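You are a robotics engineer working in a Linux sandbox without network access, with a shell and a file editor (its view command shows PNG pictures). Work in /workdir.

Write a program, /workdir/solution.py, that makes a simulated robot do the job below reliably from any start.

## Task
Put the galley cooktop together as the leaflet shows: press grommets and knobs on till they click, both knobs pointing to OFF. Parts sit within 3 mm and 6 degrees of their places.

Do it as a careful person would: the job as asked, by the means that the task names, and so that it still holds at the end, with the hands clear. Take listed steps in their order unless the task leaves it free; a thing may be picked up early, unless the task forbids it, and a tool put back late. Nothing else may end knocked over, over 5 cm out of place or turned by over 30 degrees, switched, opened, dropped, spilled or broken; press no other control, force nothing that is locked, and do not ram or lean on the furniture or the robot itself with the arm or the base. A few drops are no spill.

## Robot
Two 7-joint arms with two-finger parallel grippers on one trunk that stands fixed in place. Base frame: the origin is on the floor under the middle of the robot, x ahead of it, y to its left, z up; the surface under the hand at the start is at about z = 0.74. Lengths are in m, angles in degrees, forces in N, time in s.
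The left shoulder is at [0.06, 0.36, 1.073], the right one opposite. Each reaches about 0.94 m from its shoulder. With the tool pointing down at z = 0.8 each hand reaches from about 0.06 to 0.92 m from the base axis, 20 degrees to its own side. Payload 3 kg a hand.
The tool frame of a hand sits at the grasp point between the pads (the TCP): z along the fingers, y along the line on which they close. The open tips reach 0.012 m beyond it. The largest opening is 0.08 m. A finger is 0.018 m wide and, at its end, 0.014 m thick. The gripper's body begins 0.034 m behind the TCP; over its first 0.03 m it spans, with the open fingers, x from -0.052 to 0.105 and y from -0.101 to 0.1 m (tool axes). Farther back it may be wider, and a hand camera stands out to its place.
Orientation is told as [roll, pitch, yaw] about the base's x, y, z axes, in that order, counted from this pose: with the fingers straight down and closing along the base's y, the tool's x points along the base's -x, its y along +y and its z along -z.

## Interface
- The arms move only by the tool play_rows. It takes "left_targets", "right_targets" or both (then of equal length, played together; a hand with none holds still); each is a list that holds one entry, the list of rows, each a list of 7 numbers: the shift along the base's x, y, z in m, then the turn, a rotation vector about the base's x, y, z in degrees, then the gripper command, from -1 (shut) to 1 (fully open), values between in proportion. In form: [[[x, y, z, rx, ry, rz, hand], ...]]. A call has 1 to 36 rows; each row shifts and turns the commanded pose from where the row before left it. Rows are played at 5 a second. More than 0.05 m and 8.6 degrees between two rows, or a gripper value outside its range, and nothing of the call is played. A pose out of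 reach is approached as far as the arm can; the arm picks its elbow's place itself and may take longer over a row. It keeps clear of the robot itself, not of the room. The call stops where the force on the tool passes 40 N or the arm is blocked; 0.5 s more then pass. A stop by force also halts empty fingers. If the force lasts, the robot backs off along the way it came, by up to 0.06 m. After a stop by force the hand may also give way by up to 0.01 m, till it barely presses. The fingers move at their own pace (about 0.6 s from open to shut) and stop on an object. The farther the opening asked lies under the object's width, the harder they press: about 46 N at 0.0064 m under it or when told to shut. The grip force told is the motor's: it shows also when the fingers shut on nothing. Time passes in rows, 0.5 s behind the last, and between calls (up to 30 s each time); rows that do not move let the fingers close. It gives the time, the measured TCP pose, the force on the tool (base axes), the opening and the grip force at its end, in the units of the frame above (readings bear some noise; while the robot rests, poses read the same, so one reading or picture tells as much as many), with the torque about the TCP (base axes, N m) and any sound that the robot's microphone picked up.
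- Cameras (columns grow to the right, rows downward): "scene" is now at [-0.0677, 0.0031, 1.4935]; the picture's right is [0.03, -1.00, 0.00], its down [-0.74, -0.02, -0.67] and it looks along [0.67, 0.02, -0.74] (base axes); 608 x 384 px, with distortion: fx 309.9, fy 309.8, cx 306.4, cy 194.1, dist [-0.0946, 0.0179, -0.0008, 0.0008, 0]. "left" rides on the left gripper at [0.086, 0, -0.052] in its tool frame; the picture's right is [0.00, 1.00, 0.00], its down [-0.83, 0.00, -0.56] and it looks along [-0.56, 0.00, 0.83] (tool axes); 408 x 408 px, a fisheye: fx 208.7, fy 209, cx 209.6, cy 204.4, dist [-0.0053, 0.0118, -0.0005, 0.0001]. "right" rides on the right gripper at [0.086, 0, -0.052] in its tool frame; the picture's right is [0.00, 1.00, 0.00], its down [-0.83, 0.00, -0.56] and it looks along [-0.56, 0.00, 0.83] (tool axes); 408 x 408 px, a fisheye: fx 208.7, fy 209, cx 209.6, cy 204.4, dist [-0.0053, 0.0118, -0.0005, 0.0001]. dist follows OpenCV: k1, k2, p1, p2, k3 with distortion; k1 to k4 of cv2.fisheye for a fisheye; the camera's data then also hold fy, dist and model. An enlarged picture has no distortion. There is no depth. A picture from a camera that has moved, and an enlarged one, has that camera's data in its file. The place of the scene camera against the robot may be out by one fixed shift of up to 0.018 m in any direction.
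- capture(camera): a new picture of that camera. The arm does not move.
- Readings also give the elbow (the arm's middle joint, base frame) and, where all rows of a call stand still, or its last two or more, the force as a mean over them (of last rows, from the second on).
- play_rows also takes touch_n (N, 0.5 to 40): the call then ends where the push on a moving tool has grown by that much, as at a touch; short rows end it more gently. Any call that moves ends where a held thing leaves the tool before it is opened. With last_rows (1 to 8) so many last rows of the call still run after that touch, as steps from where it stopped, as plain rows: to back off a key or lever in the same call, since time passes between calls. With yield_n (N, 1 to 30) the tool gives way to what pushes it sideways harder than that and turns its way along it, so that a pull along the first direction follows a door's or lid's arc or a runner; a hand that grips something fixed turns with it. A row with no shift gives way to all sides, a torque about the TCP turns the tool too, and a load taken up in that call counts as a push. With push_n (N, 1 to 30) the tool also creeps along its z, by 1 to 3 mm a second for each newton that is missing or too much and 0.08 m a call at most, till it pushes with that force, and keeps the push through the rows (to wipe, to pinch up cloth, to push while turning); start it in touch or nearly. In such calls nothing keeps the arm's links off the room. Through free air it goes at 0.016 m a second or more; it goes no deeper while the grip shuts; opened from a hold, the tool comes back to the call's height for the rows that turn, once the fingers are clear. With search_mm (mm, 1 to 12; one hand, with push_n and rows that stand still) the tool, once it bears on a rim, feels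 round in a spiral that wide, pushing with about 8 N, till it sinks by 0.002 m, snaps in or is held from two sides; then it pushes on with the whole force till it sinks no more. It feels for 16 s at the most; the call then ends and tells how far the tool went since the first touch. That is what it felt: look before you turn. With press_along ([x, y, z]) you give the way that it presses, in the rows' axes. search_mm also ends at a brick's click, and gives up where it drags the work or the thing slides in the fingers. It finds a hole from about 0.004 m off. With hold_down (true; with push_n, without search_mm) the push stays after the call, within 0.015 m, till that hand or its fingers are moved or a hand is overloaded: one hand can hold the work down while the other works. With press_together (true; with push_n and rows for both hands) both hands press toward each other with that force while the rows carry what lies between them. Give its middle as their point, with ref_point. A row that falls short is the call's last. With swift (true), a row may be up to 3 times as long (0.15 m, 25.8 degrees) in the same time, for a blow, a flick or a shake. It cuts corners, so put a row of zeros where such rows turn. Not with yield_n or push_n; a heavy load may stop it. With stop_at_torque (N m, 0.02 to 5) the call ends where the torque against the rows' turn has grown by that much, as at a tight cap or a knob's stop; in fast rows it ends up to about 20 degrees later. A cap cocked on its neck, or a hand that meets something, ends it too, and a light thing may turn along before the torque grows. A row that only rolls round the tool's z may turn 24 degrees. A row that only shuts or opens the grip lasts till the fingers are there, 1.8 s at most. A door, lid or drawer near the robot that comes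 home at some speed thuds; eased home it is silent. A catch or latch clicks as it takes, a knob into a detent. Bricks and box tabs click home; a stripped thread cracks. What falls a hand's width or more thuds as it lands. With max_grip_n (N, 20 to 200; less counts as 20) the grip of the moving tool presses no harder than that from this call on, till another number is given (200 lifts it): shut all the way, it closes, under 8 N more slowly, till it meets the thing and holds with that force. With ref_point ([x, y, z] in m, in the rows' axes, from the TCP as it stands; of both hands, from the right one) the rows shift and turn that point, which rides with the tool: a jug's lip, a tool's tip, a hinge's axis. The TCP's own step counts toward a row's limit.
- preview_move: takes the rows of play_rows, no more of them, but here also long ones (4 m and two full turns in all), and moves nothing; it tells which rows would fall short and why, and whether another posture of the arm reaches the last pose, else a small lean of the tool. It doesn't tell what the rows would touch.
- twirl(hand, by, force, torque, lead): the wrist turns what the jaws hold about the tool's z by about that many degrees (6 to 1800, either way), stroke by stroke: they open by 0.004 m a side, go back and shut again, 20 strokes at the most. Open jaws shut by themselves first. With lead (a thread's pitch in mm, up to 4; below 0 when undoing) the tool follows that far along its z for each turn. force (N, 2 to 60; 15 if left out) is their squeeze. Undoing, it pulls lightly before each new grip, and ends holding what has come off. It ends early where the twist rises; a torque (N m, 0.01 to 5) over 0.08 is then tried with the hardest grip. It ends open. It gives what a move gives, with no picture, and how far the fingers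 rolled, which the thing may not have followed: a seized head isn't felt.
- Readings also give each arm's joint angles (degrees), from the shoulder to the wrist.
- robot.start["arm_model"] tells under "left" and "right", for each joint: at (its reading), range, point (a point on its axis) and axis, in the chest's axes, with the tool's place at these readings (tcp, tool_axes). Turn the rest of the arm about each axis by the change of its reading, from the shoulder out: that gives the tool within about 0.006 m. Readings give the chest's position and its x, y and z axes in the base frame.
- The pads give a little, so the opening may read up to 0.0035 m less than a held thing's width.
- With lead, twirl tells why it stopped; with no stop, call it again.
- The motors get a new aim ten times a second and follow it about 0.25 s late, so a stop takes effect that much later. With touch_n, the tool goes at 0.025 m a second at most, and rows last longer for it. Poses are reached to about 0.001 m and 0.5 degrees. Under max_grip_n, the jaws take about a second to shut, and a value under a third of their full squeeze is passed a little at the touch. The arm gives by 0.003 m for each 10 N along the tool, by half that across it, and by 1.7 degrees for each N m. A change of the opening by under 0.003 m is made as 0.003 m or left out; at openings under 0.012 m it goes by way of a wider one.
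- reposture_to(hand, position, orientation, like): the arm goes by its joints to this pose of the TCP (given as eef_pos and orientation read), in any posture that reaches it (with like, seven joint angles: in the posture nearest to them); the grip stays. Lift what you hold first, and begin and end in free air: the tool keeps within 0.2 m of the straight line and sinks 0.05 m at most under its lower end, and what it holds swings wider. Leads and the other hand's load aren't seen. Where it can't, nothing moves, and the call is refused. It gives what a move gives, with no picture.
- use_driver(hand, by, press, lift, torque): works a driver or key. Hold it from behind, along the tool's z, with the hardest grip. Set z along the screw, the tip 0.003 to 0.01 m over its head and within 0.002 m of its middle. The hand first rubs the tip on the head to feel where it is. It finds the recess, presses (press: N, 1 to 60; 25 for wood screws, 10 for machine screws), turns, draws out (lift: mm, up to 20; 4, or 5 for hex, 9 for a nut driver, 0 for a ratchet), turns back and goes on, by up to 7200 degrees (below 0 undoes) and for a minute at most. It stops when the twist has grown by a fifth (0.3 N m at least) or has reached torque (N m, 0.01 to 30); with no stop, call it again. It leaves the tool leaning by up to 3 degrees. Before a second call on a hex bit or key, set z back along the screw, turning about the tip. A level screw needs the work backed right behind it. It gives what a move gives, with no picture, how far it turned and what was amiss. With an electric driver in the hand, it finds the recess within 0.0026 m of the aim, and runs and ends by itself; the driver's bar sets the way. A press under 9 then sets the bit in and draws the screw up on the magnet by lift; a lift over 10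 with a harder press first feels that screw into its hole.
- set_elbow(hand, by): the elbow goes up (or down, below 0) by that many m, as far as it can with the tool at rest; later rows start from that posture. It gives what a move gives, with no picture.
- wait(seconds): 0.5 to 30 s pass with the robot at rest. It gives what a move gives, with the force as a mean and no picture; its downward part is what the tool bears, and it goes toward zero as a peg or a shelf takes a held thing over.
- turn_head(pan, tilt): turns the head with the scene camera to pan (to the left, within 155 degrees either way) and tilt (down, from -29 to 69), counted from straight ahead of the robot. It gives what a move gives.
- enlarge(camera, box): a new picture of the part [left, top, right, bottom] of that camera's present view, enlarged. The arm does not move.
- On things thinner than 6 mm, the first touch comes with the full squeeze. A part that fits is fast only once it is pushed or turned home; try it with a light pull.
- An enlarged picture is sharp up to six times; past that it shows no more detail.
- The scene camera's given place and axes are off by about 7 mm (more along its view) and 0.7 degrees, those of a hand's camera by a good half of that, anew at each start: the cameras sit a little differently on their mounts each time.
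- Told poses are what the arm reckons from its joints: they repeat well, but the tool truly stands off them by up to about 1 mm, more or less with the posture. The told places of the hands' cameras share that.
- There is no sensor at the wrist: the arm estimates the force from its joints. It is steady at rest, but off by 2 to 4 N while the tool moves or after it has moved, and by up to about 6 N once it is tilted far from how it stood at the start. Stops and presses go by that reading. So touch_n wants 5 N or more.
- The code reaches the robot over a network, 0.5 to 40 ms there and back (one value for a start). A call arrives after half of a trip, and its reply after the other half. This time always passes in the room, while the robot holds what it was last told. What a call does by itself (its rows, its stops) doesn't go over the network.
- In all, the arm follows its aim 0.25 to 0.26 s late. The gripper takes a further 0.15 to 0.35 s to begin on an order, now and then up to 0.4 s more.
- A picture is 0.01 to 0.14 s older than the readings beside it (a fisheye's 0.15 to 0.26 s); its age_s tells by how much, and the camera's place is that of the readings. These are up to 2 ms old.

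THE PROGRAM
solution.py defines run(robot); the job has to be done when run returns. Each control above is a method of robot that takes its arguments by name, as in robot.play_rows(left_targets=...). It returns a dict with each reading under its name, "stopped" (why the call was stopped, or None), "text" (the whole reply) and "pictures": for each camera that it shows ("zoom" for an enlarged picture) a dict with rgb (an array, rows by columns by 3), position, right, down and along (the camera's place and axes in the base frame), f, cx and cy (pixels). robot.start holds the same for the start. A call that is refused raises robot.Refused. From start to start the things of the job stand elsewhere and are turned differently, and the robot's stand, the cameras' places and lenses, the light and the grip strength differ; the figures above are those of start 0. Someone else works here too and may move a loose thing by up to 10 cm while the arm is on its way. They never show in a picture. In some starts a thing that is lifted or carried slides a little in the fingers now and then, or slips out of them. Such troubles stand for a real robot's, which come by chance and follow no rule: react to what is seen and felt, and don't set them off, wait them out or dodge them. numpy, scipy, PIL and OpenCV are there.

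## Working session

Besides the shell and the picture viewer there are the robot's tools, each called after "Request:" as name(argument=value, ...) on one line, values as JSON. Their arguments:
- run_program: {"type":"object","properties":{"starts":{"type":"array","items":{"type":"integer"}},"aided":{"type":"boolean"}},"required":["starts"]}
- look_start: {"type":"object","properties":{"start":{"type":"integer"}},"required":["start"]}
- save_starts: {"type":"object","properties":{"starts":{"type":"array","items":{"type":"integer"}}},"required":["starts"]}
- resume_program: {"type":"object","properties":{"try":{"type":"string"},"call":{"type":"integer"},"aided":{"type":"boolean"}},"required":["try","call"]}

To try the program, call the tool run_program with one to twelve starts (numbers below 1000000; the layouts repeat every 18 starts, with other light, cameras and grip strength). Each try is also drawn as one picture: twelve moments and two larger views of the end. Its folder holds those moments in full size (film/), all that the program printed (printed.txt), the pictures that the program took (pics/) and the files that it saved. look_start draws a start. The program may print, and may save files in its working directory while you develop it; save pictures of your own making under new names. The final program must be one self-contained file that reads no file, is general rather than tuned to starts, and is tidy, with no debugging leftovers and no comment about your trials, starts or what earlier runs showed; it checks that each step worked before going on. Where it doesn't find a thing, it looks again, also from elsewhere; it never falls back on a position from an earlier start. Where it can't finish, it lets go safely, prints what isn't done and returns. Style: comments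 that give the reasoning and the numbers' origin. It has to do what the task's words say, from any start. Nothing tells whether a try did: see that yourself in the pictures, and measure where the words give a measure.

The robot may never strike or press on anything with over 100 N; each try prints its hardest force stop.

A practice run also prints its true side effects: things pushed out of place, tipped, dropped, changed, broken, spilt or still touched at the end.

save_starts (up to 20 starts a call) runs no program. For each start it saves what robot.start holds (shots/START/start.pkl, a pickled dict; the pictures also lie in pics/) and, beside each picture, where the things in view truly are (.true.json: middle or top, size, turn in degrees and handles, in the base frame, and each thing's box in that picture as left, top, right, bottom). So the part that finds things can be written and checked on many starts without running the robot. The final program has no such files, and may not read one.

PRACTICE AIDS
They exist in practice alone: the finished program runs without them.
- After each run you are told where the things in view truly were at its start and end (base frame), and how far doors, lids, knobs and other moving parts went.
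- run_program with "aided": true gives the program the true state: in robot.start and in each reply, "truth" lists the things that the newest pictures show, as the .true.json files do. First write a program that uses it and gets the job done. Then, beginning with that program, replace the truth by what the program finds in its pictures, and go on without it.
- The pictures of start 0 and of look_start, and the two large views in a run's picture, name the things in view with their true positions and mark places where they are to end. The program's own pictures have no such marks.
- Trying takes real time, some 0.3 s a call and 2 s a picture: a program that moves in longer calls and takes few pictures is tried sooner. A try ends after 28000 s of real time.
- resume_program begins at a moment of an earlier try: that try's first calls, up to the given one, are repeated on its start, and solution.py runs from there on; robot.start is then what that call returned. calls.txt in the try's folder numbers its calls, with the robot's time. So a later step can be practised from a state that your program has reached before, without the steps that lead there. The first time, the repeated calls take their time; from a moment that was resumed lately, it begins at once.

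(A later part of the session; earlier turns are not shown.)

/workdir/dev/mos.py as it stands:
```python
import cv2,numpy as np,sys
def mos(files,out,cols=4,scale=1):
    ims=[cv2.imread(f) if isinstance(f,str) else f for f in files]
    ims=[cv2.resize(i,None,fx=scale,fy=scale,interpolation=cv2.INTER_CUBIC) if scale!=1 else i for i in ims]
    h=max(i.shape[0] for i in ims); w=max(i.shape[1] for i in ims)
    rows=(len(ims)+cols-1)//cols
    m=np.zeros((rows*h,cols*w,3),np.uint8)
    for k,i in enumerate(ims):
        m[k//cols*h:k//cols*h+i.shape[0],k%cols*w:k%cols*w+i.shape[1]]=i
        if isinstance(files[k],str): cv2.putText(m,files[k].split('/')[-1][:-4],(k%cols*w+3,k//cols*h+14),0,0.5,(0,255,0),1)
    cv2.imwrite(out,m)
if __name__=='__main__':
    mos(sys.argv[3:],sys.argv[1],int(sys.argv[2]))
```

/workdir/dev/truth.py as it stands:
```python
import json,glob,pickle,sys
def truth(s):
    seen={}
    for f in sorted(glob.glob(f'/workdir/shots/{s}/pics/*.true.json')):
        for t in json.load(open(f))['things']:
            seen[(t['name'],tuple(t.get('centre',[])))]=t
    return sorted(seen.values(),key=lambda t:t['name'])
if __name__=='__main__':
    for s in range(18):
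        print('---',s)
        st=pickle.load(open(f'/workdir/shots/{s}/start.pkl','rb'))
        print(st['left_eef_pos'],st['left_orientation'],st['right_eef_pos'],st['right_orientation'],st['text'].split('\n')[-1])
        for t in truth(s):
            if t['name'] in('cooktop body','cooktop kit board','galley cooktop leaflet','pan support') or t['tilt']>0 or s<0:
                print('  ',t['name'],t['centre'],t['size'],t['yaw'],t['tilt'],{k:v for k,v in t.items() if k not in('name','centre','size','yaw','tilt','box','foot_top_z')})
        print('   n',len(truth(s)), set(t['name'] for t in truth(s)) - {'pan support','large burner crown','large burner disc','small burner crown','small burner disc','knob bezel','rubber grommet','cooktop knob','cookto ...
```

```bash
cd /workdir; cat src/c_kit.py src/d_vision.py
```

```text
# ---------------------------------------------------------------------------
# The kit, in mm, as measured in enlarged pictures. The cooktop's frame has its origin in the
# middle of the top plate, x from the knobs to the burners, y toward the large burner.
# ---------------------------------------------------------------------------

TABLE = -57
PLATE = (-125, 125, -170, 170, 0)           # from x to x, from y to y, top
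BOARD = (-155, 175, -430, 430, -48)         # the body is clamped to this board, the rack fixed on it
RACK = (-125, 119, -407, -383, -38)
LARGE, SMALL = (32, 82), (32, -82)          # the burners
FOOT = 57.5                                 # a pan support's feet, from its middle in x and y
HOLES = [(x + s * FOOT, y - s * FOOT) for x, y in (LARGE, SMALL) for s in (1, -1)]
SPINDLES = [(-86, 60), (-86, -60)]          # each with its OFF dot 28.5 further along x

FITTINGS = [(*LARGE, [(0, 33), (11, 29)], [(10.9, 14), (11, 14)]),
            (*SMALL, [(0, 26), (11, 22)], [(10.9, 10), (11, 10)]),
            *[(x, y, [(0, 8), (8.1, 8), (9, 7), (9.01, 3), (19, 3), (20, 2)], None) for x, y in SPINDLES]]
MARKS = [rectangle(*PLATE), *[ring(x, y, 0, 5.7) for x, y in HOLES],
         *[ring(x + 28.5, y, 0, 2.5) for x, y in SPINDLES]]
COOKTOP = Shape(2.5, FITTINGS, lines=MARKS)
KIT = Shape(6, FITTINGS, [((-125, -170, -10), (125, 170, 0)), ((-105, -150, -48), (105, 150, -10))],
            lines=[*MARKS, rectangle(*BOARD), rectangle(*RACK)])
# The leaflet stands behind the cooktop and leans back; its frame is at the middle of its foot.
LEAFLET = Shape(8, lines=[[(0, -210, 1), (0, 210, 1), (148, 210, 264), (148, -210, 264), (0, -210, 1)]])

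TOOL_DOWN = np.diag([-1.0, 1.0, -1.0, 1.0])             # the tool's axes at orientation [0, 0, 0]
LYING = pose(turn=(0, np.pi / 2, 0))
INVERTED = pose(turn=(0, np.pi, 0))


def leaning(degrees, count):
    """Stances that lean by so much, to so many sides."""
    return products(turns_about_z(count), [pose(turn=(0, degrees * DEG, 0))])


def rim_handles(low, high, leans):
    """Ways to hold a round part by its wall between two heights: the tool's poses and their costs.

    The pads meet the wall along a line. The more of it lies on them (they span 8 either way in
    the tool's x and -5 to 11 in its z), the safer the hold; 4.5 is the least that is taken.
    """
    handles, costs = [], []
    line = np.outer(np.linspace(low, high, 25), UP) * MM
    for lean, x, z in grid(leans, (-6, -3, 0, 3, 6), (3, 5, 6.5, 7.5, 9)):
        handle = pose(line.mean(0), (0, lean * DEG, 0)) @ TOOL_DOWN @ pose((-x * MM, 0, -z * MM))
        across, _, along = carry(inverse(handle), line).T / MM
        held = np.mean((abs(across) < 8) & (along > -5) & (along < 11)) * (high - low)
        if held >= 4.5:
            handles.append(handle)
            costs.append(0.4 * max(8 - held, 0) + (x / 5) ** 2 + 0.01 * abs(lean))
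    return np.array(handles), np.array(costs)


class Kind:
    """One sort of part. Its frame has the origin in the middle of its underside, as fitted.

    width: where the pads hold it.  seats: its places.  entry: how far it sinks into one.
    symmetry: in how many turns about its axis it looks alike (24 stands for round).
    stances: the attitudes from which the search for it in a picture starts, likeliest first.
    """

    def __init__(self, name, colour, shape, width, handles, seats, entry, stances,
                 symmetry=24, clicks=False, soft=False, marked=None):
        self.name, self.colour, self.shape = name, colour, shape
        self.width, self.entry = width * MM, entry * MM
        self.handles, self.handle_costs = handles
        self.seats = [pose(np.array(seat) * MM) for seat in seats]
        self.stances, self.symmetry, self.turns = stances, symmetry, turns_about_z(symmetry)
        self.round, self.clicks, self.soft = symmetry == 24, clicks, soft
        self.height = shape.skin[:, 2].max()
        # The points at which its colour shows.
        self.marked = shape.skin[::7] if marked is None else np.array(marked) * MM


ROUND_STANCES = [[np.eye(4)], leaning(22, 8), [*leaning(45, 8), INVERTED]]
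SMALL_LEANS = span(40, 10)


def crown(size, burner, radius, spigot, recess):
    shape = Shape(2, [(0, 0, [(0, spigot - 1), (1, spigot), (9, spigot), (9.01, radius), (21, radius)],
                       [(14, recess), (20, recess), (21, recess + 1)])])
    return Kind(f"{size} burner crown", "gold", shape, 2 * radius, rim_handles(9, 21, SMALL_LEANS),
                [(*burner, 2)], 9, ROUND_STANCES)


def disc(size, burner, radius, spigot):
    shape = Shape(2, [(0, 0, [(0, spigot - 1), (1, spigot), (5.9, spigot), (5.91, radius),
                              (13.1, radius), (15, 0)], None)])
    return Kind(f"{size} burner disc", "dark", shape, 2 * radius, rim_handles(6, 13, SMALL_LEANS),
                [(*burner, 17)], 6, ROUND_STANCES)


def grommet():
    shape = Shape(1, [(0, 0, [(0, 3.7), (0.8, 4.6), (8, 4.6), (8.01, 8.5), (18, 8.5)],
                       [(9, 3.4), (16.5, 3.4), (18, 5)])])
    stances = [[np.eye(4)], [*leaning(84, 12), *leaning(25, 6), INVERTED],
               [*leaning(55, 10), *leaning(115, 10), *leaning(150, 6)]]
    return Kind("grommet", "red", shape, 17, rim_handles(8, 18, np.arange(-170, 181, 10)),
                [(x, y, -8) for x, y in HOLES], 8, stances, clicks=True, soft=True)


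def pan_support():
    """A square wire frame on four posts, with four fingers that rise from it and point inward."""
    quarter = [((FOOT, FOOT, 0), (FOOT, FOOT, 22), 2.7), ((FOOT, 3 - FOOT, 25), (FOOT, FOOT - 3, 25), 2.85),
               ((FOOT, 0, 28), (FOOT, 0, 39), 2.85), ((FOOT - 5, 0, 44), (18, 0, 44), 2.85)]
    wires = [(carry(turn, a), carry(turn, b), radius) for turn in turns_about_z(4) for a, b, radius in quarter]
    shape = Shape(3, wires=wires)
    # It is held by a finger's tip, near its weight, and with the camera outside, to see it whole.
    handles = [pose((-0.029, 0, 0.044), (0, lean * DEG, 0)) @ TOOL_DOWN @ pose((0, 0, -0.005))
               for lean in (0, -15, 15)]
    return Kind("pan support", "dark", shape, 6, (np.array(handles), np.array([0, 1, 1])),
                [(*LARGE, 0), (*SMALL, 0)], 10, [turns_about_z(15, np.pi / 2)], symmetry=4,
                marked=np.vstack([points for points, _, _ in shape.wires])[::3] / MM)


def bezel():
    shape = Shape(2, [(0, 0, [(0, 22), (7, 22), (8, 21)], [(0, 8.5), (8, 8.5)])])
    return Kind("bezel", "dark", shape, 44, rim_handles(0, 7.5, SMALL_LEANS),
                [(x, y, 0) for x, y in SPINDLES], 9, [*ROUND_STANCES[:2], leaning(45, 8)],
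                marked=ring(0, 0, 8, 15))


def knob():
    """A skirt with a fin on it. The fin's red stripe points along x, which is OFF when seated."""
    fin = [rectangle(-14.8, 14.8, -5.7, 5.7, 26), rectangle(3.2, 14.6, -1.6, 1.6, 26),
           *[[(x, y, 14), (x, y, 26)] for x, y in grid((-14.8, 14.8), (-5.7, 5.7))]]
    shape = Shape(1.5, [(0, 0, [(0, 17), (12, 17), (13, 16)], None)],
                  [((-14.8, -5.7, 12), (14.8, 5.7, 26))], lines=fin)
    handles, costs = rim_handles(0, 12, SMALL_LEANS)
    stances = [turns_about_z(18), products(leaning(24, 6), turns_about_z(12))]
    return Kind("knob", "red", shape, 34, (products(turns_about_z(24), handles), np.tile(costs, 24)),
                [(x, y, 9) for x, y in SPINDLES], 11, stances, symmetry=1, clicks=True,
                marked=[(x, 0, 26) for x in range(5, 14)])


# The leaflet's steps 2 to 7; its step 1 is the body, which already stands on the board.
STEPS = [[grommet()],
         [crown("large", LARGE, 29, 12.5, 18), crown("small", SMALL, 22, 8.5, 13)],
         [disc("large", LARGE, 29, 17.5), disc("small", SMALL, 22, 12.5)],
         [pan_support()], [bezel()], [knob()]]
KINDS = [kind for step in STEPS for kind in step]


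# ---------------------------------------------------------------------------
# Vision: laying shapes on the edges of a picture
# ---------------------------------------------------------------------------

def camera_pose(picture):
    """The camera's pose as the robot tells it."""
    T = pose(picture["position"])
    axes = np.column_stack([picture["right"], picture["down"], picture["along"]])
    T[:3, :3] = Rotation.from_matrix(axes).as_matrix()
    return T


class View:
    """An enlarged picture (it has no distortion) with its camera's pose."""

    def __init__(self, picture, mount=np.eye(4), screens=()):
        self.rgb = np.asarray(picture["rgb"], np.float32)
        self.size = np.array(self.rgb.shape[1::-1])
        self.f, self.centre = picture["f"], np.array([picture["cx"], picture["cy"]])
        self.told = camera_pose(picture)
        self.camera = self.told @ mount     # mount: how the camera truly sits against the told pose
        self.screens = list(screens)        # (shape, pose) of what may be in the way
        self.tensors, self.maps = {}, {}    # worked out when first needed

    def pixels(self, seen):
        """Pixels of points given in the camera's frame."""
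        return self.centre + self.f * seen[..., :2] / np.maximum(seen[..., 2:], 1e-3)

    def project(self, points):
        return self.pixels(carry(inverse(self.camera), points))

    def point_at(self, pixels, height):
        """Where the pixels' rays meet the level plane at this height."""
        rays = (pixels - self.centre) / self.f @ self.camera[:3, :2].T + self.camera[:3, 2]
        return self.camera[:3, 3] + rays * (height - self.camera[2, 3]) / np.minimum(rays[..., 2:], -1e-3)

    def scale_at(self, point):
        """Pixels per metre."""
        return self.f / max(carry(inverse(self.camera), point)[2], 0.02)

    def shows(self, seen):
        """Whether points, given in the camera's frame, are in the picture and not screened."""
        pixels = self.pixels(seen)
        shown = np.all((pixels > 2) & (pixels < self.size - 3), axis=-1) & (seen[:, 2] > 0.02)
        rays = unit(seen)
        for screen, T in self.screens:
            to_screen = inverse(T) @ self.camera
            middle = carry(inverse(to_screen), screen.middle)
            near = shown & (np.linalg.norm(np.cross(rays, middle), axis=1) < screen.radius)
            if near.any():
                shown[near] = ~screen.hides(carry(to_screen, seen[near]), to_screen[:3, 3])
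        return shown

    def contrast(self, pixels, normals, blur=1.0):
        """The colour step across edges of these normals, as a share of the brightness there."""
        blur = 1.4 ** round(np.log(max(blur, 1.0)) / np.log(1.4))
        if blur not in self.tensors:
            smooth = cv2.GaussianBlur(self.rgb, (0, 0), blur)
            gx, gy = (cv2.Sobel(smooth, cv2.CV_32F, *order) * (blur / 3.2) for order in ((1, 0), (0, 1)))
            self.tensors[blur] = np.dstack([(gx * gx).mean(2), (gx * gy).mean(2), (gy * gy).mean(2),
                                            cv2.blur(smooth.mean(2), (5, 5)) + 25])
        xx, xy, yy, light = np.moveaxis(
            cv2.remap(self.tensors[blur], pixels.astype(np.float32), None, cv2.INTER_LINEAR), -1, 0)
        nx, ny = normals[:, :1], normals[:, 1:]
        across = np.maximum(nx * nx * xx + 2 * nx * ny * xy + ny * ny * yy, 0)
        step = np.sqrt(across) - 1.5 * np.sqrt(np.maximum(xx + yy - across, 0))
        return np.maximum(step, 0), np.maximum(light, 25)


def outline(shape, view, seen_as):
    """A shape's visible edges: own points, pixels, normals, and the length (m) each stands for.

    seen_as is the shape's pose in the camera's frame.
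    """
    points, ways = shape.edges(inverse(seen_as)[:3, 3])
    seen = carry(seen_as, points)
    pixels = view.pixels(seen)
    tangents = view.pixels(carry(seen_as, points + ways * shape.step)) - pixels
    keep = view.shows(seen)
    lengths = np.minimum(np.linalg.norm(tangents, axis=1) * seen[:, 2] / view.f, shape.step)
    return points[keep], pixels[keep], unit(tangents[keep, ::-1] * [1, -1]), lengths[keep]


def belief(step, light):
    """0 to 1: how surely a colour step is an edge. Grain and shading stay under some 4 %."""
    share = (step / light) ** 2
    return share / (share + 0.05 ** 2)


def nearest_edges(view, pixels, normals, reach):
    """For each pixel, the offset along its normal to the likeliest edge, and the belief in it."""
    offsets = np.linspace(-reach, reach, 21)
    step, light = view.contrast(pixels[:, None] + offsets[:, None] * normals[:, None], normals, reach / 7)
    inner = step[:, 1:-1]
    peak = (inner >= step[:, :-2]) & (inner > step[:, 2:])
    sure = belief(inner, light[:, 1:-1]) * peak
    best = np.argmax(sure * inner ** 0.3 * np.exp(-1.5 * (offsets[1:-1] / reach) ** 2), axis=1)
    row = np.arange(len(pixels))
    a, b, c = (step[row, best + k] for k in range(3))
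    between = np.clip(0.5 * (a - c) / np.minimum(a - 2 * b + c, -1e-6), -0.5, 0.5)
    return offsets[best + 1] + between * reach / 10, sure[row, best]


def settle(pairs, seen_as, spread, reaches):
    """Robust least squares of shapes' edges on pictures' edges.

    pairs are (shape, view). seen_as(x) gives each shape's pose in its camera's frame for the
    unknowns x, which start at zero and are expected within spread. Each round looks for edges
    within the next of reaches (m). Returns x.
    """
    spread = np.array(spread, float)
    x = np.zeros(len(spread))
    for reach in reaches:
        matches = []
        for k, ((shape, view), T) in enumerate(zip(pairs, seen_as(x))):
            points, pixels, normals, lengths = outline(shape, view, T)
            if len(points) < 3:
                continue
            scale = view.f / np.median(carry(T, points)[:, 2])
            window = max(reach * scale, 2.5)
            offsets, sure = nearest_edges(view, pixels, normals, window)
            # Neighbouring points err together: 4 mm of edge count as one measurement.
            noise = max(0.12 * window, 0.08 * MM * scale)
            matches.append((k, view, points, normals / noise, pixels + offsets[:, None] * normals,
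                            sure * lengths / (4 * MM)))
        if not matches:
            break

        def misfit(values):
            poses = seen_as(values)
            return np.concatenate([np.sum((view.pixels(carry(poses[k], points)) - found) * normals, axis=1)
                                   for k, view, points, normals, found, _ in matches])

        weights, errors = np.concatenate([match[-1] for match in matches]), misfit(x)
        slopes = np.column_stack([(misfit(x + 1e-5 * e) - errors) / 1e-5 for e in np.eye(len(x))])
        change = np.zeros(len(x))
        for width in (5, 3, 2, 2):
            trust = weights / (1 + ((errors + slopes @ change) / width) ** 2) ** 2
            change = -np.linalg.solve(slopes.T * trust @ slopes + np.diag(spread ** -2),
                                      slopes.T * trust @ errors + x / spread ** 2)
        x += change
    return x


def fit(shape, T, views, spread, reaches, axes=np.eye(3)):
    """The pose near T that lays the shape on the views' edges.

    spread: how far it may shift along (mm) and turn about (degrees) the given axes.
    """
    middle = carry(T, shape.middle)
    cameras = [inverse(view.camera) for view in views]

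    def moved(x):
        return pose(middle + axes @ x[:3], axes @ x[3:]) @ pose(-middle) @ T

    return moved(settle([(shape, view) for view in views], lambda x: [c @ moved(x) for c in cameras],
                        np.array(spread) * ([MM] * 3 + [DEG] * 3), np.array(reaches) * MM))


def borne_out(shape, T, views):
    """The length (m) of the shape's edges that the views bear out, and the length in view."""
    found = total = 0.0
    for view in views:
        _, pixels, normals, lengths = outline(shape, view, inverse(view.camera) @ T)
        if len(pixels):
            slack = max(0.35 * MM * view.scale_at(carry(T, shape.middle)), 0.9)
            offsets, sure = nearest_edges(view, pixels, normals, 2.5 * slack)
            found += np.sum(lengths * sure * np.exp(-0.5 * (offsets / slack) ** 2))
            total += lengths.sum()
    return found, total


def sweep(shape, T, view, shifts, blur):
    """The one of the shifts that lays the most edges on the view's, give or take blur (m).

    Returns the length (m) of those edges, less a toll on all that should show, and the shifted T.
    """
    to_camera = inverse(view.camera)
    points, _, normals, lengths = outline(shape, view, to_camera @ T)
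    if len(points) < 3:
        return -np.inf, T
    every = len(points) // 120 + 1          # some hundred points tell enough
    points, normals, lengths = points[::every], normals[::every], lengths[::every] * every
    pixels = view.pixels(carry(to_camera @ T, points)[:, None] + shifts @ to_camera[:3, :3].T)
    step, light = view.contrast(pixels, normals, blur * view.scale_at(carry(T, shape.middle)))
    found = lengths @ belief(step, light)
    return found.max() - 0.4 * lengths.sum(), nudged(T, shifts[found.argmax()])
```

```bash
cd /workdir; cat src/e_bench.py src/f_arm.py
```

```text
# ---------------------------------------------------------------------------
# What stands where
# ---------------------------------------------------------------------------

class Part:
    """One part as last seen. merit is how much edge (m) spoke for it."""

    def __init__(self, kind, T, merit=0.0):
        self.kind, self.T, self.merit = kind, T, merit
        self.seat = None                    # the number of its kind's seat, once it is checked there
        self.fast = False                   # whether it has clicked home
        self.failures = 0

    @property
    def middle(self):
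        return carry(self.T, self.kind.shape.middle)

    def overlaps(self, other):
        """Whether the two are so close that they must be one and the same thing."""
        sizes = [part.kind.shape.radius for part in (self, other)]
        if self.kind is other.kind or max(sizes) < 0.05:
            return np.linalg.norm(self.middle - other.middle) < 0.45 * sum(sizes)
        return False


class Bench:
    """The cooktop with its board, the leaflet and the parts, in the base frame."""

    def __init__(self):
        self.cooktop = self.leaflet = None
        self.parts = []

    def screens(self, without=None):
        return [(part.kind.shape, part.T) for part in self.parts if part is not without]

    def open_seats(self, kind):
        taken = [part.seat for part in self.parts if part.kind is kind]
        return [number for number in range(len(kind.seats)) if number not in taken]

    def loose(self, kinds):
        return [part for part in self.parts if part.kind in kinds and part.seat is None]


class Terrain:
    """The height of all that the hand must keep off, in 1 mm cells of the cooktop's frame."""

    CORNER, CELLS = np.array([-500, -850]), (1100, 1700)

    def __init__(self, bench, parts):
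        self.frame = inverse(bench.cooktop)
        # Beyond the area that is searched lie other things; they are taken to be 6 cm high.
        self.ground = np.full(self.CELLS, TABLE + 60, np.float32)
        for x0, x1, y0, y1, top in ((-500, 600, -640, 640, TABLE), BOARD, RACK, PLATE):
            (i0, j0), (i1, j1) = [(x0, y0), (x1, y1)] - self.CORNER
            self.ground[i0:i1, j0:j1] = top
        self.ground *= MM
        heights = self.ground.copy()
        things = [carry(bench.cooktop, COOKTOP.skin), *(carry(part.T, part.kind.shape.skin) for part in parts)]
        if bench.leaflet is not None:
            x, y = grid(np.arange(0, 200, 3), span(210, 3)).T
            things.append(carry(bench.leaflet, np.column_stack([x, y, np.minimum(8 + 1.8 * x, 270)]) * MM))
        points = carry(self.frame, np.vstack(things))
        np.maximum.at(heights, self.cells(points[:, 0], points[:, 1]), points[:, 2])
        # Widened by the berth that the fingers keep (2 mm), and the rest of the hand (9 mm).
        self.tight = cv2.dilate(heights, np.ones((5, 5), np.uint8))
        self.wide = cv2.dilate(heights, np.ones((19, 19), np.uint8))

    def cells(self, x, y):
        return tuple(np.clip((v / MM - corner).astype(np.int32), 0, count - 1)
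                     for v, corner, count in zip((x, y), self.CORNER, self.CELLS))

    def gaps(self, poses, points, heights):
        """For each pose, how far the lowest of the points riding on it stays over the heights."""
        local = (self.frame @ poses).astype(np.float32)
        points = np.column_stack([points, np.ones(len(points))]).astype(np.float32).T
        gaps = np.zeros(len(poses))
        for first in range(0, len(poses), 500):
            x, y, z = (local[first:first + 500, axis] @ points for axis in range(3))
            gaps[first:first + 500] = (z - heights[self.cells(x, y)]).min(1)
        return gaps

    def floor_under(self, point):
        """The base-frame height of the table, board, rack or plate under the point."""
        x, y, _ = carry(self.frame, point[None]).T
        return self.ground[self.cells(x, y)][0] - self.frame[2, 3]


# ---------------------------------------------------------------------------
# Finding things in pictures
# ---------------------------------------------------------------------------

def search_widely(shape, T, view, reach, degrees):
    """A level thing's pose, from a guess that may be off by reach (m) and by so many degrees."""
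    for step, turns in ((0.008, span(degrees, 2.5)), (0.002, span(1.5, 0.75))):
        shifts = grid(span(reach, step), span(reach, step), [0])
        _, T = max((sweep(shape, T @ yawed(turn * DEG), view, shifts, step / 2) for turn in turns),
                   key=lambda result: result[0])
        reach = step
    return T


def likeness(view, colour):
    """0 to 1 for each pixel: how well it has the colour. The ratios hold under all colour casts."""
    if colour not in view.maps:
        r, g, b = np.moveaxis(cv2.GaussianBlur(view.rgb, (0, 0), 1) + 6, -1, 0)
        if colour == "red":
            score = np.minimum((r / np.maximum(g, b) - 1.3) / 0.5, (2.1 - g / b) / 0.4)
        elif colour == "gold":
            score = np.minimum((g / b - 1.65) / 0.6, (1.9 - r / g) / 0.3)
        else:
            # Darker than what surrounds it, and grey: that leaves out shadows on the tan board.
            light = r + g + b
            around = cv2.morphologyEx(cv2.resize(light, None, fx=1 / 8, fy=1 / 8), cv2.MORPH_CLOSE,
                                      np.ones((31, 31), np.uint8))
            around = np.minimum(cv2.resize(around, light.shape[::-1]), np.percentile(light, 65))
            score = np.minimum((0.85 - light / around) / 0.4, (1.9 - r / b) / 0.5)
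        view.maps[colour] = np.clip(score, 0, 1)
    return view.maps[colour]


def judge(kind, T, view):
    """How well the view bears out a part at T: as a share, and as a length of edge (m)."""
    found, total = borne_out(kind.shape, T, [view])
    seen_as = inverse(view.camera) @ T
    seen = carry(seen_as, kind.marked)
    facing = ~kind.shape.hides(kind.marked, inverse(seen_as)[:3, 3])
    shown = facing & view.shows(seen)
    if shown.sum() < max(0.3 * facing.sum(), 1):
        return 0.0, 0.0
    columns, rows = view.pixels(seen[shown]).round().astype(int).T
    found *= min(0.4 + likeness(view, kind.colour)[rows, columns].mean(), 1)
    return found / (total + 1e-9), found - 0.3 * total


def recognise(kind, view, pixel, floor, reach, guess=None):
    """The best pose for a part that stands on the floor (a height) within reach (m) of a pixel.

    Returns (share, merit, pose), as judge() rates it.
    """
    detail = 1 / view.scale_at(view.point_at(pixel, floor))
    step = max(reach / 12, 1.5 * detail)
    shifts = grid(span(reach, step), span(reach, step), [0])
    tilt = 15 if kind.round or kind.clicks else 4
    spread = [6, 6, 6, tilt, tilt, 15]
    reaches = np.maximum(np.array([2, 1.5, 1.5, 1, 1, 0.6]) * max(step / MM, 1.2), 0.8)
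    best = (0.0, -np.inf, None)
    for stances in kind.stances if guess is None else [[guess], *kind.stances]:
        tries = []
        for stance in stances:
            T = pose(-stance[:3, :3] @ kind.shape.middle - stance[:3, 3]) @ stance
            middle = view.point_at(pixel, floor - carry(T, kind.shape.skin)[:, 2].min())
            tries.append(sweep(kind.shape, pose(middle) @ T, view, shifts, step / 2))
        for _, T in sorted(tries, key=lambda result: -result[0])[:3]:
            T = fit(kind.shape, T, [view], spread, reaches)
            best = max(best, (*judge(kind, T, view), T), key=lambda result: result[1])
        if best[0] > CERTAIN:
            break
    return best


CERTAIN, LIKELY = 0.72, 0.45                # shares of a part's edges; wrong guesses stay under 0.4


def squared_up(kind, T):
    """T with a round part's y axis level: the line across which a leaning part is best pinched."""
    if not kind.round:
        return T
    x, y, z = T[:3, 2]
    tilt, bearing = np.arctan2(np.hypot(x, y), z), np.arctan2(y, x)
    if np.hypot(x, y) < np.sin(5 * DEG):
        tilt, bearing = (0 if z > 0 else np.pi), 0
    return pose(carry(T, kind.shape.middle), (0, 0, bearing)) @ pose(turn=(0, tilt, 0)) @ pose(-kind.shape.middle)


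def grounded(kind, T, view, terrain):
    """T slid along the line of sight till the part rests: from afar its size tells little of depth."""
    ray = unit(T[:3, 3] - view.camera[:3, 3])
    slides = span(0.02, 0.001)
    poses = np.array([nudged(T, ray * slide) for slide in slides])
    return poses[np.argmin((terrain.gaps(poses, kind.shape.skin, terrain.ground) / 0.0015) ** 2
                           + (slides / 0.008) ** 2)]


def silhouette(view, points, border):
    """A mask of the convex outline round the points, with a border in pixels."""
    mask = np.zeros(view.size[::-1], np.uint8)
    hull = cv2.convexHull(np.clip(view.project(points), -5000, 5000).astype(np.int32))
    cv2.fillConvexPoly(mask, hull, 1)
    cv2.polylines(mask, [hull], True, 1, 2 * int(border) + 1)
    return mask > 0


def spot_parts(view, bench, terrain):
    """All parts in a view but those seated: each patch of a part's colour is tried as each such kind."""
    table = terrain.floor_under(carry(bench.cooktop, (0, 0.6, 0)))
    per_mm = view.scale_at(view.point_at(view.size / 2, table)) * MM
    # The area searched: the board, and as far round it as things may lie or be moved.
    x, y = np.meshgrid(*map(np.arange, view.size))
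    x, y, _ = np.moveaxis(carry(terrain.frame, view.point_at(np.dstack([x, y]), table)), -1, 0)
    unexplained = (x > -0.185) & (x < 0.3) & (abs(y) < 0.62)
    for part in bench.parts:
        if part.seat is not None and part.kind.shape.lathes:
            unexplained &= ~silhouette(view, carry(part.T, part.kind.shape.skin), 3 * per_mm)
    if bench.leaflet is not None:
        unexplained &= ~silhouette(view, carry(bench.leaflet, LEAFLET.points), 4 * per_mm)

    parts = []
    # Colour, whether solid or of wire, and the least patch (mm2): the knob's stripe has 35.
    for colour, solid, least in (("red", True, 14), ("gold", True, 300), ("dark", True, 250), ("dark", False, 600)):
        mask = (likeness(view, colour) > 0.5) & unexplained
        if colour != "red" and solid:
            disc = cv2.getStructuringElement(cv2.MORPH_ELLIPSE, (int(8 * per_mm) | 1,) * 2)
            mask = cv2.morphologyEx(mask.astype(np.uint8), cv2.MORPH_OPEN, disc) > 0
        kinds = [kind for kind in KINDS if kind.colour == colour and bool(kind.shape.lathes) == solid]
        for _ in range(12):
            labels, count = ndimage.label(mask & unexplained)
            areas = np.bincount(labels.ravel())[1:] / per_mm ** 2
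            if not count or areas.max() < least:
                break
            patch = labels == areas.argmax() + 1
            pixels = np.argwhere(patch)[:, ::-1]
            part = None
            if solid or min(cv2.minAreaRect(pixels.astype(np.float32))[1]) > 30 * per_mm:
                part = explain_patch(kinds, view, pixels.mean(0), bench, terrain)
            if part is None or any(part.overlaps(other) for other in parts):
                mask &= ~patch
                continue
            parts.append(part)
            unexplained &= ~silhouette(view, carry(part.T, part.kind.shape.skin), 3 * per_mm)
            if unexplained[patch].mean() > 0.9:
                mask &= ~patch
    return parts


def explain_patch(kinds, view, pixel, bench, terrain):
    """The part that best explains a patch of colour, if any does."""
    plate = bench.cooktop[2, 3]
    floor = plate
    if terrain.floor_under(view.point_at(pixel, plate + 0.005)) < plate - 0.001:
        floor = plate + (BOARD[-1] - 3) * MM
    best = None
    for kind in kinds:
        share, merit, T = recognise(kind, view, pixel, floor, min(0.9 * kind.shape.radius, 0.07))
        if share > LIKELY and (best is None or merit > best.merit):
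            best = Part(kind, squared_up(kind, grounded(kind, T, view, terrain)), merit)
    return best


# ---------------------------------------------------------------------------
# The hands and arms
# ---------------------------------------------------------------------------

class Trouble(Exception):
    """A step didn't work out; the job may still be saved by another attempt."""


def paired(boxes, opening):
    """One finger's boxes (mm, y from its pad's face) for both fingers at this opening (m)."""
    boxes = np.array(boxes, float) + [0, opening / MM / 2, 0]
    return [*boxes, *np.sort(boxes * [1, -1, 1], axis=1)]


# The hand in the tool's frame, in mm: from the robot's description, and as one camera sees the other.
FINGERTIP = [((-9, 0, -6), (9, 14.5, 12))]
FINGER_ROOT = [((-10.5, 6, -20), (10.5, 21, -6)), ((-10.5, 0, -34), (10.5, 27, -20))]
PALM = ((-22, -101, -100), (22, 101, -34))
BULK = Shape(15, lathes=[(0, 0, [(-210, 46), (-146, 46), (-145, 85), (-110, 85)], None)],
             boxes=[PALM, ((-53, -18, -82), (-28, 18, -45)),
                    ((80, -18, -64), (99, 18, -43)), ((72, -18, -86), (115, 18, -62))]).skin
CAMERA_IN_TOOL = np.array([0.086, 0, -0.052])
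TIPS = 0.012                                # the fingertips' reach beyond the TCP
# The edges of a pad's black block that show in its hand's camera.
PAD_EDGES = [[(8.15, 3, 10.3), (8.15, 12, 10.3)], [(8.7, 9.55, 8), (8.7, 9.55, -4)],
             [(-8.9, 2.5, -5.4), (-8.9, 8, -5.4)], [(-8, -0.2, -5.5), (-3, -0.2, -5.5)]]


def fingers(opening):
    """Points on the fingers at this opening (m)."""
    return np.vstack([Shape(step, boxes=paired(boxes, opening)).skin
                      for step, boxes in ((5, FINGERTIP), (11, FINGER_ROOT))])


def hand_screen(opening):
    """What of the hand blocks its camera's view, a millimetre larger so that its edges are left out."""
    boxes = np.array([PALM, *paired(FINGERTIP + FINGER_ROOT, opening)]) + [[-1], [1]]
    return Shape(40, boxes=boxes)


def pad_edges(opening):
    lines = np.array(PAD_EDGES) + [0, opening / MM / 2, 0]
    return Shape(0.7, lines=[*lines, *(lines * [1, -1, 1])])


def box_around(lens, seen):
    """The box, in a camera's raw picture, round points given in that camera's frame."""
    sideways = np.linalg.norm(seen[:, :2], axis=1, keepdims=True) + 1e-9
    if "fish" in lens["model"]:
        radius = np.arctan2(sideways, seen[:, 2:])
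    else:
        radius = np.minimum(sideways / np.maximum(seen[:, 2:], 1e-3), 1.5)
        radius = radius * (1 + lens["dist"][0] * radius ** 2 + lens["dist"][1] * radius ** 4)
    pixels = [lens["cx"], lens["cy"]] + lens["f"] * radius * seen[:, :2] / sideways
    size = np.array(lens["rgb"].shape[1::-1])
    low = np.clip(pixels.min(0), 0, size - 30)
    return [float(v) for v in (*low, *np.clip(pixels.max(0), low + 30, size))]


class Arm:
    """One arm. Every move is reckoned from the measured pose, so errors don't add up."""

    ROW_SHIFT, ROW_TURN = 0.045, 8.2 * DEG  # a little under what one row may do

    def __init__(self, robot, side):
        self.robot, self.side = robot, side
        self.sign = 1 if side == "left" else -1
        self.shoulder = np.array([0.06, 0.36 * self.sign, 1.073])
        self.read(robot.start)
        self.opening = min(self.width, 0.08)
        self.lens = robot.start["pictures"][side]
        self.camera_in_tool = inverse(self.tool) @ camera_pose(self.lens)
        self.mount = None                   # known once the camera is calibrated
        self.snaps = 0
        self.shunned = []                   # poses that this arm has failed to reach

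    def read(self, reply):
        self.tool = pose(reply[f"{self.side}_eef_pos"]) @ TOOL_DOWN
        turn = Rotation.from_euler("xyz", reply[f"{self.side}_orientation"], degrees=True)
        self.tool[:3, :3] = turn.as_matrix() @ self.tool[:3, :3]
        self.width = reply[f"{self.side}_gripper_width"]
        self.grip = reply[f"{self.side}_grasp_force"]
        self.joints = np.array(reply[f"{self.side}_joint angles"]) * DEG

    # -- moving

    def rows(self, poses, start):
        grip = self.opening / 0.04 - 1
        return [[*map(float, B[:3, 3] - A[:3, 3]), *map(float, turn_between(A, B) / DEG), float(grip)]
                for A, B in zip([start, *poses], poses)]

    def play(self, poses, **options):
        """Play one row to each pose. Returns why the robot stopped, if it did."""
        rows = self.rows(poses, self.tool)
        for first in range(0, len(rows), 36):
            reply = self.robot.play_rows(**{f"{self.side}_targets": [rows[first:first + 36]]}, **options)
            self.read(reply)
            self.snaps += any(sound in str(reply.get("heard", "")) for sound in ("snap", "click"))
            if reply["stopped"]:
                return reply["stopped"]
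        return None

    def line(self, start, goal, step=ROW_SHIFT):
        """Poses on the straight way to the goal, a row apart."""
        shift, turn = goal[:3, 3] - start[:3, 3], turn_between(start, goal)
        count = int(max(np.linalg.norm(shift) / step, np.linalg.norm(turn) / self.ROW_TURN)) + 1
        return [nudged(start, shift * k / count, turn * k / count) for k in range(1, count + 1)]

    def go(self, goal, step=0.02):
        """Straight to the goal; the last row is for the arm to settle."""
        return self.play([*self.line(self.tool, goal, step), goal])

    def feel(self, goal, force=7):
        """Slowly toward the goal, until the tool touches something. Returns the distance left."""
        self.play(self.line(self.tool, goal, 0.004), touch_n=force)
        return np.linalg.norm(goal[:3, 3] - self.tool[:3, 3])

    def stay(self, rows, **options):
        return self.play([self.tool] * rows, **options)

    def open_to(self, opening):
        self.opening = np.clip(opening, 0, 0.08)
        self.stay(2)

    def is_at(self, goal):
        return np.linalg.norm(goal[:3, 3] - self.tool[:3, 3]) < 0.004 \
            and np.linalg.norm(turn_between(self.tool, goal)) < 2.5 * DEG

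    def would_reach(self, poses):
        """Ask the robot whether it could pass through these poses."""
        reply = self.robot.preview_move(**{f"{self.side}_targets": [self.rows(poses, self.tool)]})
        return not any("fall short" in key for key in reply)

    # -- what the arm can reach

    def posture(self, tools):
        """Wrist, elbow and the last three joints' angles for these poses, the elbow kept on top.

        The lengths are those of the robot's arm model: 0.327 and 0.393 m from the shoulder to
        the elbow and on to the wrist, whose axis lies 12 degrees steeper than that last line;
        from there 0.088 m across and 0.207 m along the tool to the TCP.
        """
        x, z = tools[:, :3, 0], tools[:, :3, 2]
        flange = tools[:, :3, 3] - 0.207 * z - self.shoulder
        across = unit(flange * [1, 1, 0])
        for _ in range(4):
            wrist = flange - 0.088 * across
            out = unit(wrist * [1, 1, 0])
            reach = np.linalg.norm(wrist, axis=1)
            cosine = (0.327 ** 2 + reach ** 2 - 0.393 ** 2) / (2 * 0.327 * reach)
            rise = (np.arcsin(wrist[:, 2] / reach) + np.arccos(np.clip(cosine, -1, 1)))[:, None]
            elbow = 0.327 * (np.cos(rise) * out + np.sin(rise) * UP)
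            slope = np.arctan2(wrist[:, 2] - elbow[:, 2], np.sum((wrist - elbow) * out, axis=1)) - 12 * DEG
            forearm = np.cos(slope)[:, None] * out + np.sin(slope)[:, None] * UP
            level = np.cross(UP, out)
            hinge = unit(np.cross(forearm, z))
            hinge *= np.where(np.sum(hinge * level, axis=1) < 0, -1, 1)[:, None]
            across = np.cross(z, hinge)
        twist = angle_between(hinge, level)
        bend = np.arctan2(np.sum(forearm * across, axis=1), np.sum(forearm * z, axis=1))
        roll = self.sign * np.arctan2(np.sum(np.cross(x, across) * -z, axis=1), -np.sum(x * across, axis=1))
        return wrist + self.shoulder, elbow + self.shoulder, twist, bend, wrapped(roll + 45 * DEG) - 45 * DEG

    def strain(self, tools):
        """A cost for each pose that grows toward the arm's limits, and is endless beyond them."""
        wrist, _, twist, bend, roll = self.posture(tools)
        reach = np.linalg.norm(wrist - self.shoulder, axis=1)
        tilt = angle_between(-tools[:, :3, 2], UP)
        # Each term is 0 while all is easy and 1 at the limit. The wrist gets 0.21 to 0.715 m from
        # the shoulder; joint 6 bends down to -33 degrees, joint 7 turns 164 either way from -45.
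        terms = np.maximum([(reach - 0.62) / 0.085, (0.32 - reach) / 0.095, (twist / DEG - 40) / 55,
                            (15 - bend / DEG) / 43, (abs(roll / DEG + 45) - 115) / 40,
                            (tilt / DEG - 35) / 30], 0)
        cost = 3 * np.sum(terms ** 2, axis=0) + (tilt / (30 * DEG)) ** 2 + 0.15 * abs(roll + 20 * DEG)
        cost[terms.max(0) > 1] = np.inf
        for T in self.shunned:
            near = np.linalg.norm(tools[:, :3, 3] - T[:3, 3], axis=1) < 0.06
            cost[near & (np.sum(tools[:, :3, :3] * T[:3, :3], axis=(1, 2)) > 1 + 2 * np.cos(20 * DEG))] = np.inf
        return cost

    def swing(self, start, goal, count):
        """Poses from start to goal on an arc round the shoulder, joint 7 turning the way that is open."""
        ends = []
        for T, roll in zip((start, goal), self.posture(np.array([start, goal]))[-1]):
            x, y, z = T[:3, 3] - self.shoulder
            lean = lean_of(-T[:3, 2])
            level = pose(turn=-lean) @ T @ TOOL_DOWN
            bearing = np.arctan2(y, x)
            expected = bearing + self.sign * roll
            yaw = expected + wrapped(np.arctan2(level[1, 0], level[0, 0]) - expected)
            ends.append([np.hypot(x, y), bearing, z, yaw, *lean])
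        return np.array([pose(self.shoulder + (r * np.cos(bearing), r * np.sin(bearing), z), lean)
                         @ yawed(yaw) @ TOOL_DOWN for r, bearing, z, yaw, *lean in np.linspace(*ends, count)])

    def in_rows(self, way):
        """A finely stepped way, thinned out to poses that lie a row apart."""
        poses, last = [], way[0]
        for here, ahead in zip(way[1:], [*way[2:], None]):
            if ahead is None or len(self.line(last, ahead)) > 1:
                poses += self.line(last, here)
                last = here
        return poses

    # -- looking

    def view(self, point, radius, screens=()):
        """An enlarged picture of a ball round the point."""
        seen = carry(inverse(self.tool @ self.camera_in_tool), point)
        sides = unit(np.cross(seen, np.eye(3)[:2]))
        box = box_around(self.lens, seen + radius * np.vstack([sides, -sides]))
        return self.enlarge(box, screens)

    def wide_view(self, screens=()):
        """The middle of the fisheye's picture, 30 degrees either way, down to the fingers."""
        reach = self.lens["f"] * 30 * DEG
        middle = np.array([self.lens["cx"], self.lens["cy"]])
        return self.enlarge([float(v) for v in (*(middle - reach), *(middle + reach))], screens)

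    def enlarge(self, box, screens):
        picture = self.robot.enlarge(camera=self.side, box=box)["pictures"]["zoom"]
        mount = np.eye(4) if self.mount is None else self.mount
        return View(picture, mount, [(hand_screen(self.width), self.tool), *screens])
```

```bash
cd /workdir; cat src/g_plan.py; cat dev/common.py dev/survey0.py
```

```text
# ---------------------------------------------------------------------------
# Planning: which hand holds a part how, and where it takes it
# ---------------------------------------------------------------------------

STANDOFF = 0.03                             # the hand looks from this far before it takes a part
BERTH = 0.005                               # the open pads' distance from the part
HOVER = 0.014                               # a carried part waits this far over its place's entry


def approach(tool):
    """The way out of a grasp: as nearly up as the open fingers can slide along the part."""
    closing = tool[..., :3, 1]
    return unit(UP - closing[..., 2:] * closing)


def pose_costs(arm, tools, terrain, tips):
    """What speaks against each pose of the tool; endless if it is out of reach or touches anything.

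    tips are the points on the fingers.
    """
    costs = np.full(len(tools), np.inf)
    alive = np.flatnonzero((tools[:, 2, 2] < -np.cos(65 * DEG)) & (abs(tools[:, 2, 1]) < np.sin(32 * DEG)))
    if len(alive):
        costs[alive] = arm.strain(tools[alive]) + 8 * tools[alive, 2, 1] ** 2
    # Points, the heights they keep over, the least gap and the gap that is ample.
    for points, heights, least, ample in ((tips, terrain.tight, 0.0004, 0.002), (BULK, terrain.wide, 0.003, 0.012)):
        alive = np.flatnonzero(np.isfinite(costs))
        gaps = terrain.gaps(tools[alive], points, heights)
        costs[alive] += np.where(gaps < least, np.inf, 1.5 * np.maximum((ample - gaps) / (ample - least), 0))
    alive = np.flatnonzero(np.isfinite(costs))
    if len(alive):
        # The wrist is a ball of 65 mm; its lowest point and a ring round it stand for it.
        wrists = np.tile(np.eye(4), (len(alive), 1, 1))
        wrists[:, :3, 3] = arm.posture(tools[alive])[0]
        ball = np.vstack([ring(0, 0, -0.04, 0.055)[::6], (0, 0, -0.068)])
        costs[alive[terrain.gaps(wrists, ball, terrain.wide) < 0.012]] = np.inf
    return costs


def finger_sweep(kind):
    """Points on the fingers from holding this kind to standing open round it."""
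    return np.vstack([fingers(kind.width), fingers(kind.width + 2 * BERTH)])


def grasps(arm, part, terrain):
    """For each of the kind's handles the best pose to take the part by it, and its cost."""
    kind = part.kind
    tools = products(part.T @ kind.turns, kind.handles)
    costs = pose_costs(arm, tools, terrain, finger_sweep(kind))
    alive = np.flatnonzero(np.isfinite(costs))
    before = tools[alive].copy()
    before[:, :3, 3] += approach(before) * 0.012
    costs[alive[terrain.gaps(before, finger_sweep(kind), terrain.tight) < 0.0004]] = np.inf
    # The camera should have a clear view of the part from where the hand waits.
    before[:, :3, 3] += approach(before) * (STANDOFF - 0.012)
    sight = np.linspace(CAMERA_IN_TOOL, (0, 0, 0.005 + STANDOFF), 25)[:-3]
    costs[alive] += 2.0 * (terrain.gaps(before, sight, terrain.tight) < 0)
    # A hand that is already there had best stay as it is.
    if np.linalg.norm(arm.tool[:3, 3] - part.middle) < 0.1:
        costs += 1.5 * np.sqrt(np.maximum(3 - np.sum(tools[:, :3, :3] * arm.tool[:3, :3], axis=(1, 2)), 0))
    costs = costs.reshape(len(kind.turns), -1) + kind.handle_costs
    best = costs.argmin(0), np.arange(len(kind.handles))
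    return tools.reshape(len(kind.turns), -1, 4, 4)[best], costs[best]


class Goal:
    """A place for a part: a seat, or a spot to rest it on. All of poses will do for it."""

    def __init__(self, poses, cost=0.0, seat=None):
        self.poses, self.cost, self.seat = poses, cost, seat


def seat_goals(bench, kind):
    return [Goal(bench.cooktop @ kind.seats[number] @ kind.turns, seat=number) for number in bench.open_seats(kind)]


def rest_goals(bench, kind, terrain, stance, near):
    """Flat, free spots of the plate and the board, for the part in this stance; nearest first."""
    skin = carry(stance, kind.shape.skin)
    stance = pose((*-carry(stance, kind.shape.middle)[:2], 0.0005 - skin[:, 2].min())) @ stance
    radius = np.linalg.norm(carry(stance, kind.shape.skin)[:, :2], axis=1).max() + 0.012
    patch = np.vstack([ring(0, 0, 0, r)[::3] for r in np.linspace(0, radius, int(radius / 0.004) + 1)])
    spots = []
    for x, y in grid(span(0.15, 0.03), span(0.42, 0.03)):
        cells = terrain.cells(x + patch[:, 0], y + patch[:, 1])
        floor = terrain.ground[cells].min()
        if terrain.tight[cells].max() < floor + 0.001 \
                and np.linalg.norm(np.array(HOLES) * MM - (x, y), axis=1).min() > radius + 0.006:
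            spots.append(bench.cooktop @ pose((x, y, floor)))
    spots.sort(key=lambda spot: np.linalg.norm((spot[:3, 3] - near)[:2]))
    turns = turns_about_z(12) if kind.symmetry > 1 else kind.turns
    return [Goal(spot @ turns @ stance, 3 * np.linalg.norm((spot[:3, 3] - near)[:2])) for spot in spots]


def placings(arm, kind, handles, goal, terrain):
    """For each handle the best of the goal's poses for the part, and its cost."""
    tools = products(goal.poses, handles)
    costs = pose_costs(arm, tools, terrain, finger_sweep(kind)) + goal.cost
    if goal.seat is not None:
        # A camera that is tipped down toward the plate can't tell where a seat is.
        costs += 30 * np.minimum(tools[:, 2, 0], 0) ** 2
    costs = costs.reshape(len(goal.poses), -1)
    return goal.poses[costs.argmin(0)], costs.min(0)


class Plan:
    """The arm takes the part with its tool at grasp and brings the part to target, a pose of the goal."""

    def __init__(self, cost, arm, grasp, handle, goal, target):
        self.cost, self.arm, self.grasp, self.handle = cost, arm, grasp, handle
        self.goal, self.target = goal, target


def plans_to(goals, arms, part, terrain):
    """The best plan for each goal and arm that has one, best first."""
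    kind, plans = part.kind, []
    for arm in arms:
        tools, costs = grasps(arm, part, terrain)
        usable = np.argsort(costs)[:min(np.isfinite(costs).sum(), 600)]
        for goal in goals if len(usable) else ():
            targets, more = placings(arm, kind, kind.handles[usable], goal, terrain)
            k = np.argmin(costs[usable] + more)
            if np.isfinite(more[k]):
                plans.append(Plan(costs[usable[k]] + more[k], arm, tools[usable[k]], kind.handles[usable[k]],
                                  goal, targets[k]))
    return sorted(plans, key=lambda plan: plan.cost)


def plan_for(part, arms, bench):
    """The next move that brings this part nearer to a seat, or None.

    Where no hand can take it there at once, it is rested on the way: for the other hand, or
    to be turned. A hand that leans one way as it takes a grommet and the other way as it sets
    it down turns it by a quarter; so one on its head is laid down, one on its side stood up.
    """
    kind = part.kind
    terrain = Terrain(bench, [other for other in bench.parts if other is not part])
    seats = seat_goals(bench, kind)
    plans = plans_to(seats, arms, part, terrain)
    if plans:
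        return plans[0]
    stance = LYING if part.T[2, 2] < -0.5 else np.eye(4)
    rests = rest_goals(bench, kind, terrain, stance, carry(bench.cooktop, (-0.06, 0, 0)))
    for first in range(0, len(rests), 20):
        for plan in plans_to(rests[first:first + 20], arms, part, terrain)[:4]:
            onward = seats if stance is not LYING else rest_goals(bench, kind, terrain, np.eye(4), plan.target[:3, 3])[:12]
            if plans_to(onward, arms, Part(kind, plan.target), terrain):
                return plan
    return None


def route(arm, goal, terrain, load):
    """Poses that take the tool to the goal just over all that is on the way.

    The hand keeps low, so that a part that slips doesn't fall far. load: points that ride on the tool.
    """
    way = arm.swing(arm.tool, goal, 80)
    if terrain is None:
        return arm.in_rows(way)
    run = np.r_[0, np.cumsum(np.linalg.norm(np.diff(way[:, :2, 3], axis=0), axis=1)
                             + 0.1 * np.linalg.norm(np.diff(way[:, :3, 1], axis=0), axis=1))]
    points = np.vstack([BULK, fingers(arm.width), fingers(arm.opening), load])
    # A short hop needs no more berth than the poses at its ends have.
    gaps = terrain.gaps(way, points, terrain.wide if run[-1] > 0.02 else terrain.tight)
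    needed = way[:, 2, 3] + (0.012 if run[-1] > 0.02 else 0.003) - gaps
    # The arm rounds corners off, so it rises early and sinks late, on a slope of 1.
    distance = abs(run[:, None] - run)
    way[:, 2, 3] = np.maximum(way[:, 2, 3], np.max(needed - np.maximum(distance - 0.025, 0), axis=1))
    up = [*arm.line(arm.tool, way[0]), way[0]] if way[0, 2, 3] > arm.tool[2, 3] + 0.002 else []
    down = [way[-1], *arm.line(way[-1], goal, 0.025)] if way[-1, 2, 3] > goal[2, 3] + 0.0005 else []
    return [*up, *arm.in_rows(way), *down]


import pickle,sys,glob,time
sys.path.insert(0,'/workdir/dev')
from mos import mos
def load(*names):
    g={}
    exec(compile(''.join(open(f).read() for f in sorted(glob.glob('/workdir/src/*.py')) if not names or f.split('/')[-1][0] in names),'src','exec'),g)
    return g
def draw(g,view,items,scale=2,crop=None):
    import cv2,numpy as np
    im=cv2.resize(view.rgb.astype('u1')[...,::-1],None,fx=scale,fy=scale,interpolation=cv2.INTER_CUBIC)
    for shape,T in items:
        _,px,_,_=g['outline'](shape,view,g['inverse'](view.camera)@T)
        for p in px: cv2.circle(im,tuple(int(round(v*16)) for v in (p+0.5)*scale-0.5),12,(0,255,0),-1,cv2.LINE_AA,4)
    return im
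from common import *
g=load(); globals().update(g)
from truth import truth
np.set_printoptions(suppress=True,precision=1,linewidth=200)
NAME={'rubber grommet':'grommet','knob bezel':'bezel','cooktop knob':'knob'}
ims=[]
for s in map(int,sys.argv[1:]):
    D=pickle.load(open(f'../runs/007_start{s}/data.pkl','rb')); tr=truth(s); B=[t for t in tr if t['name']=='cooktop body'][0]['centre']
    tr={(t['name'],tuple(t['centre'])):t for L in D['truth'] for t in L}.values()
    b=Bench(); b.cooktop=T0=pose((B[0],B[1],.797)); v=View(D['body']); t0=time.time()
    T=search_widely(KIT,T0,v,.04,3); T=fit(KIT,T,[v],[20,20,20,1,1,1],[8,8,6,5,4,3,2,2,1.5,1,1]); m=inverse(v.told)@T0@inverse(T)@v.told
    v=View(D['leaf'],m); L=search_widely(LEAFLET,T0@pose((.25,0,-.057)),v,.12,15); b.leaflet=fit(LEAFLET,L,[v],[5,5,.1,.01,.01,2],[4,3,2]); print(s,'leaflet',borne_out(LEAFLET,b.leaflet,[v]),time.time()-t0)
    terrain=Terrain(b,[])
    for i,p in enumerate(D['tiles']):
        v=View(p,m,[(KIT,T0)]); t0=time.time(); P=spot_parts(v,b,terrain); print(' tile',i,round(time.time()-t0,1),'s')
        for q in P:
            t=min(tr,key=lambda t:np.linalg.norm(q.middle-t['centre'])); ok=NAME.get(t['name'],t['name'])==q.kind.name
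            print('    ',q.kind.name,'' if ok else 'WRONG',(q.middle-t['centre'])*1000,'tilt',round(angle_between(q.T[:3,2],UP)/DEG),t['tilt'],'merit',round(q.merit*1000),'share %.2f'%judge(q.kind,fit(q.kind.shape,q.T,[v],[3,3,3,5,5,5],[2,1,1]),v)[0])
        ims.append(draw(g,v,[(q.kind.shape,q.T) for q in P],1))
mos(ims,'m.png',3)
```

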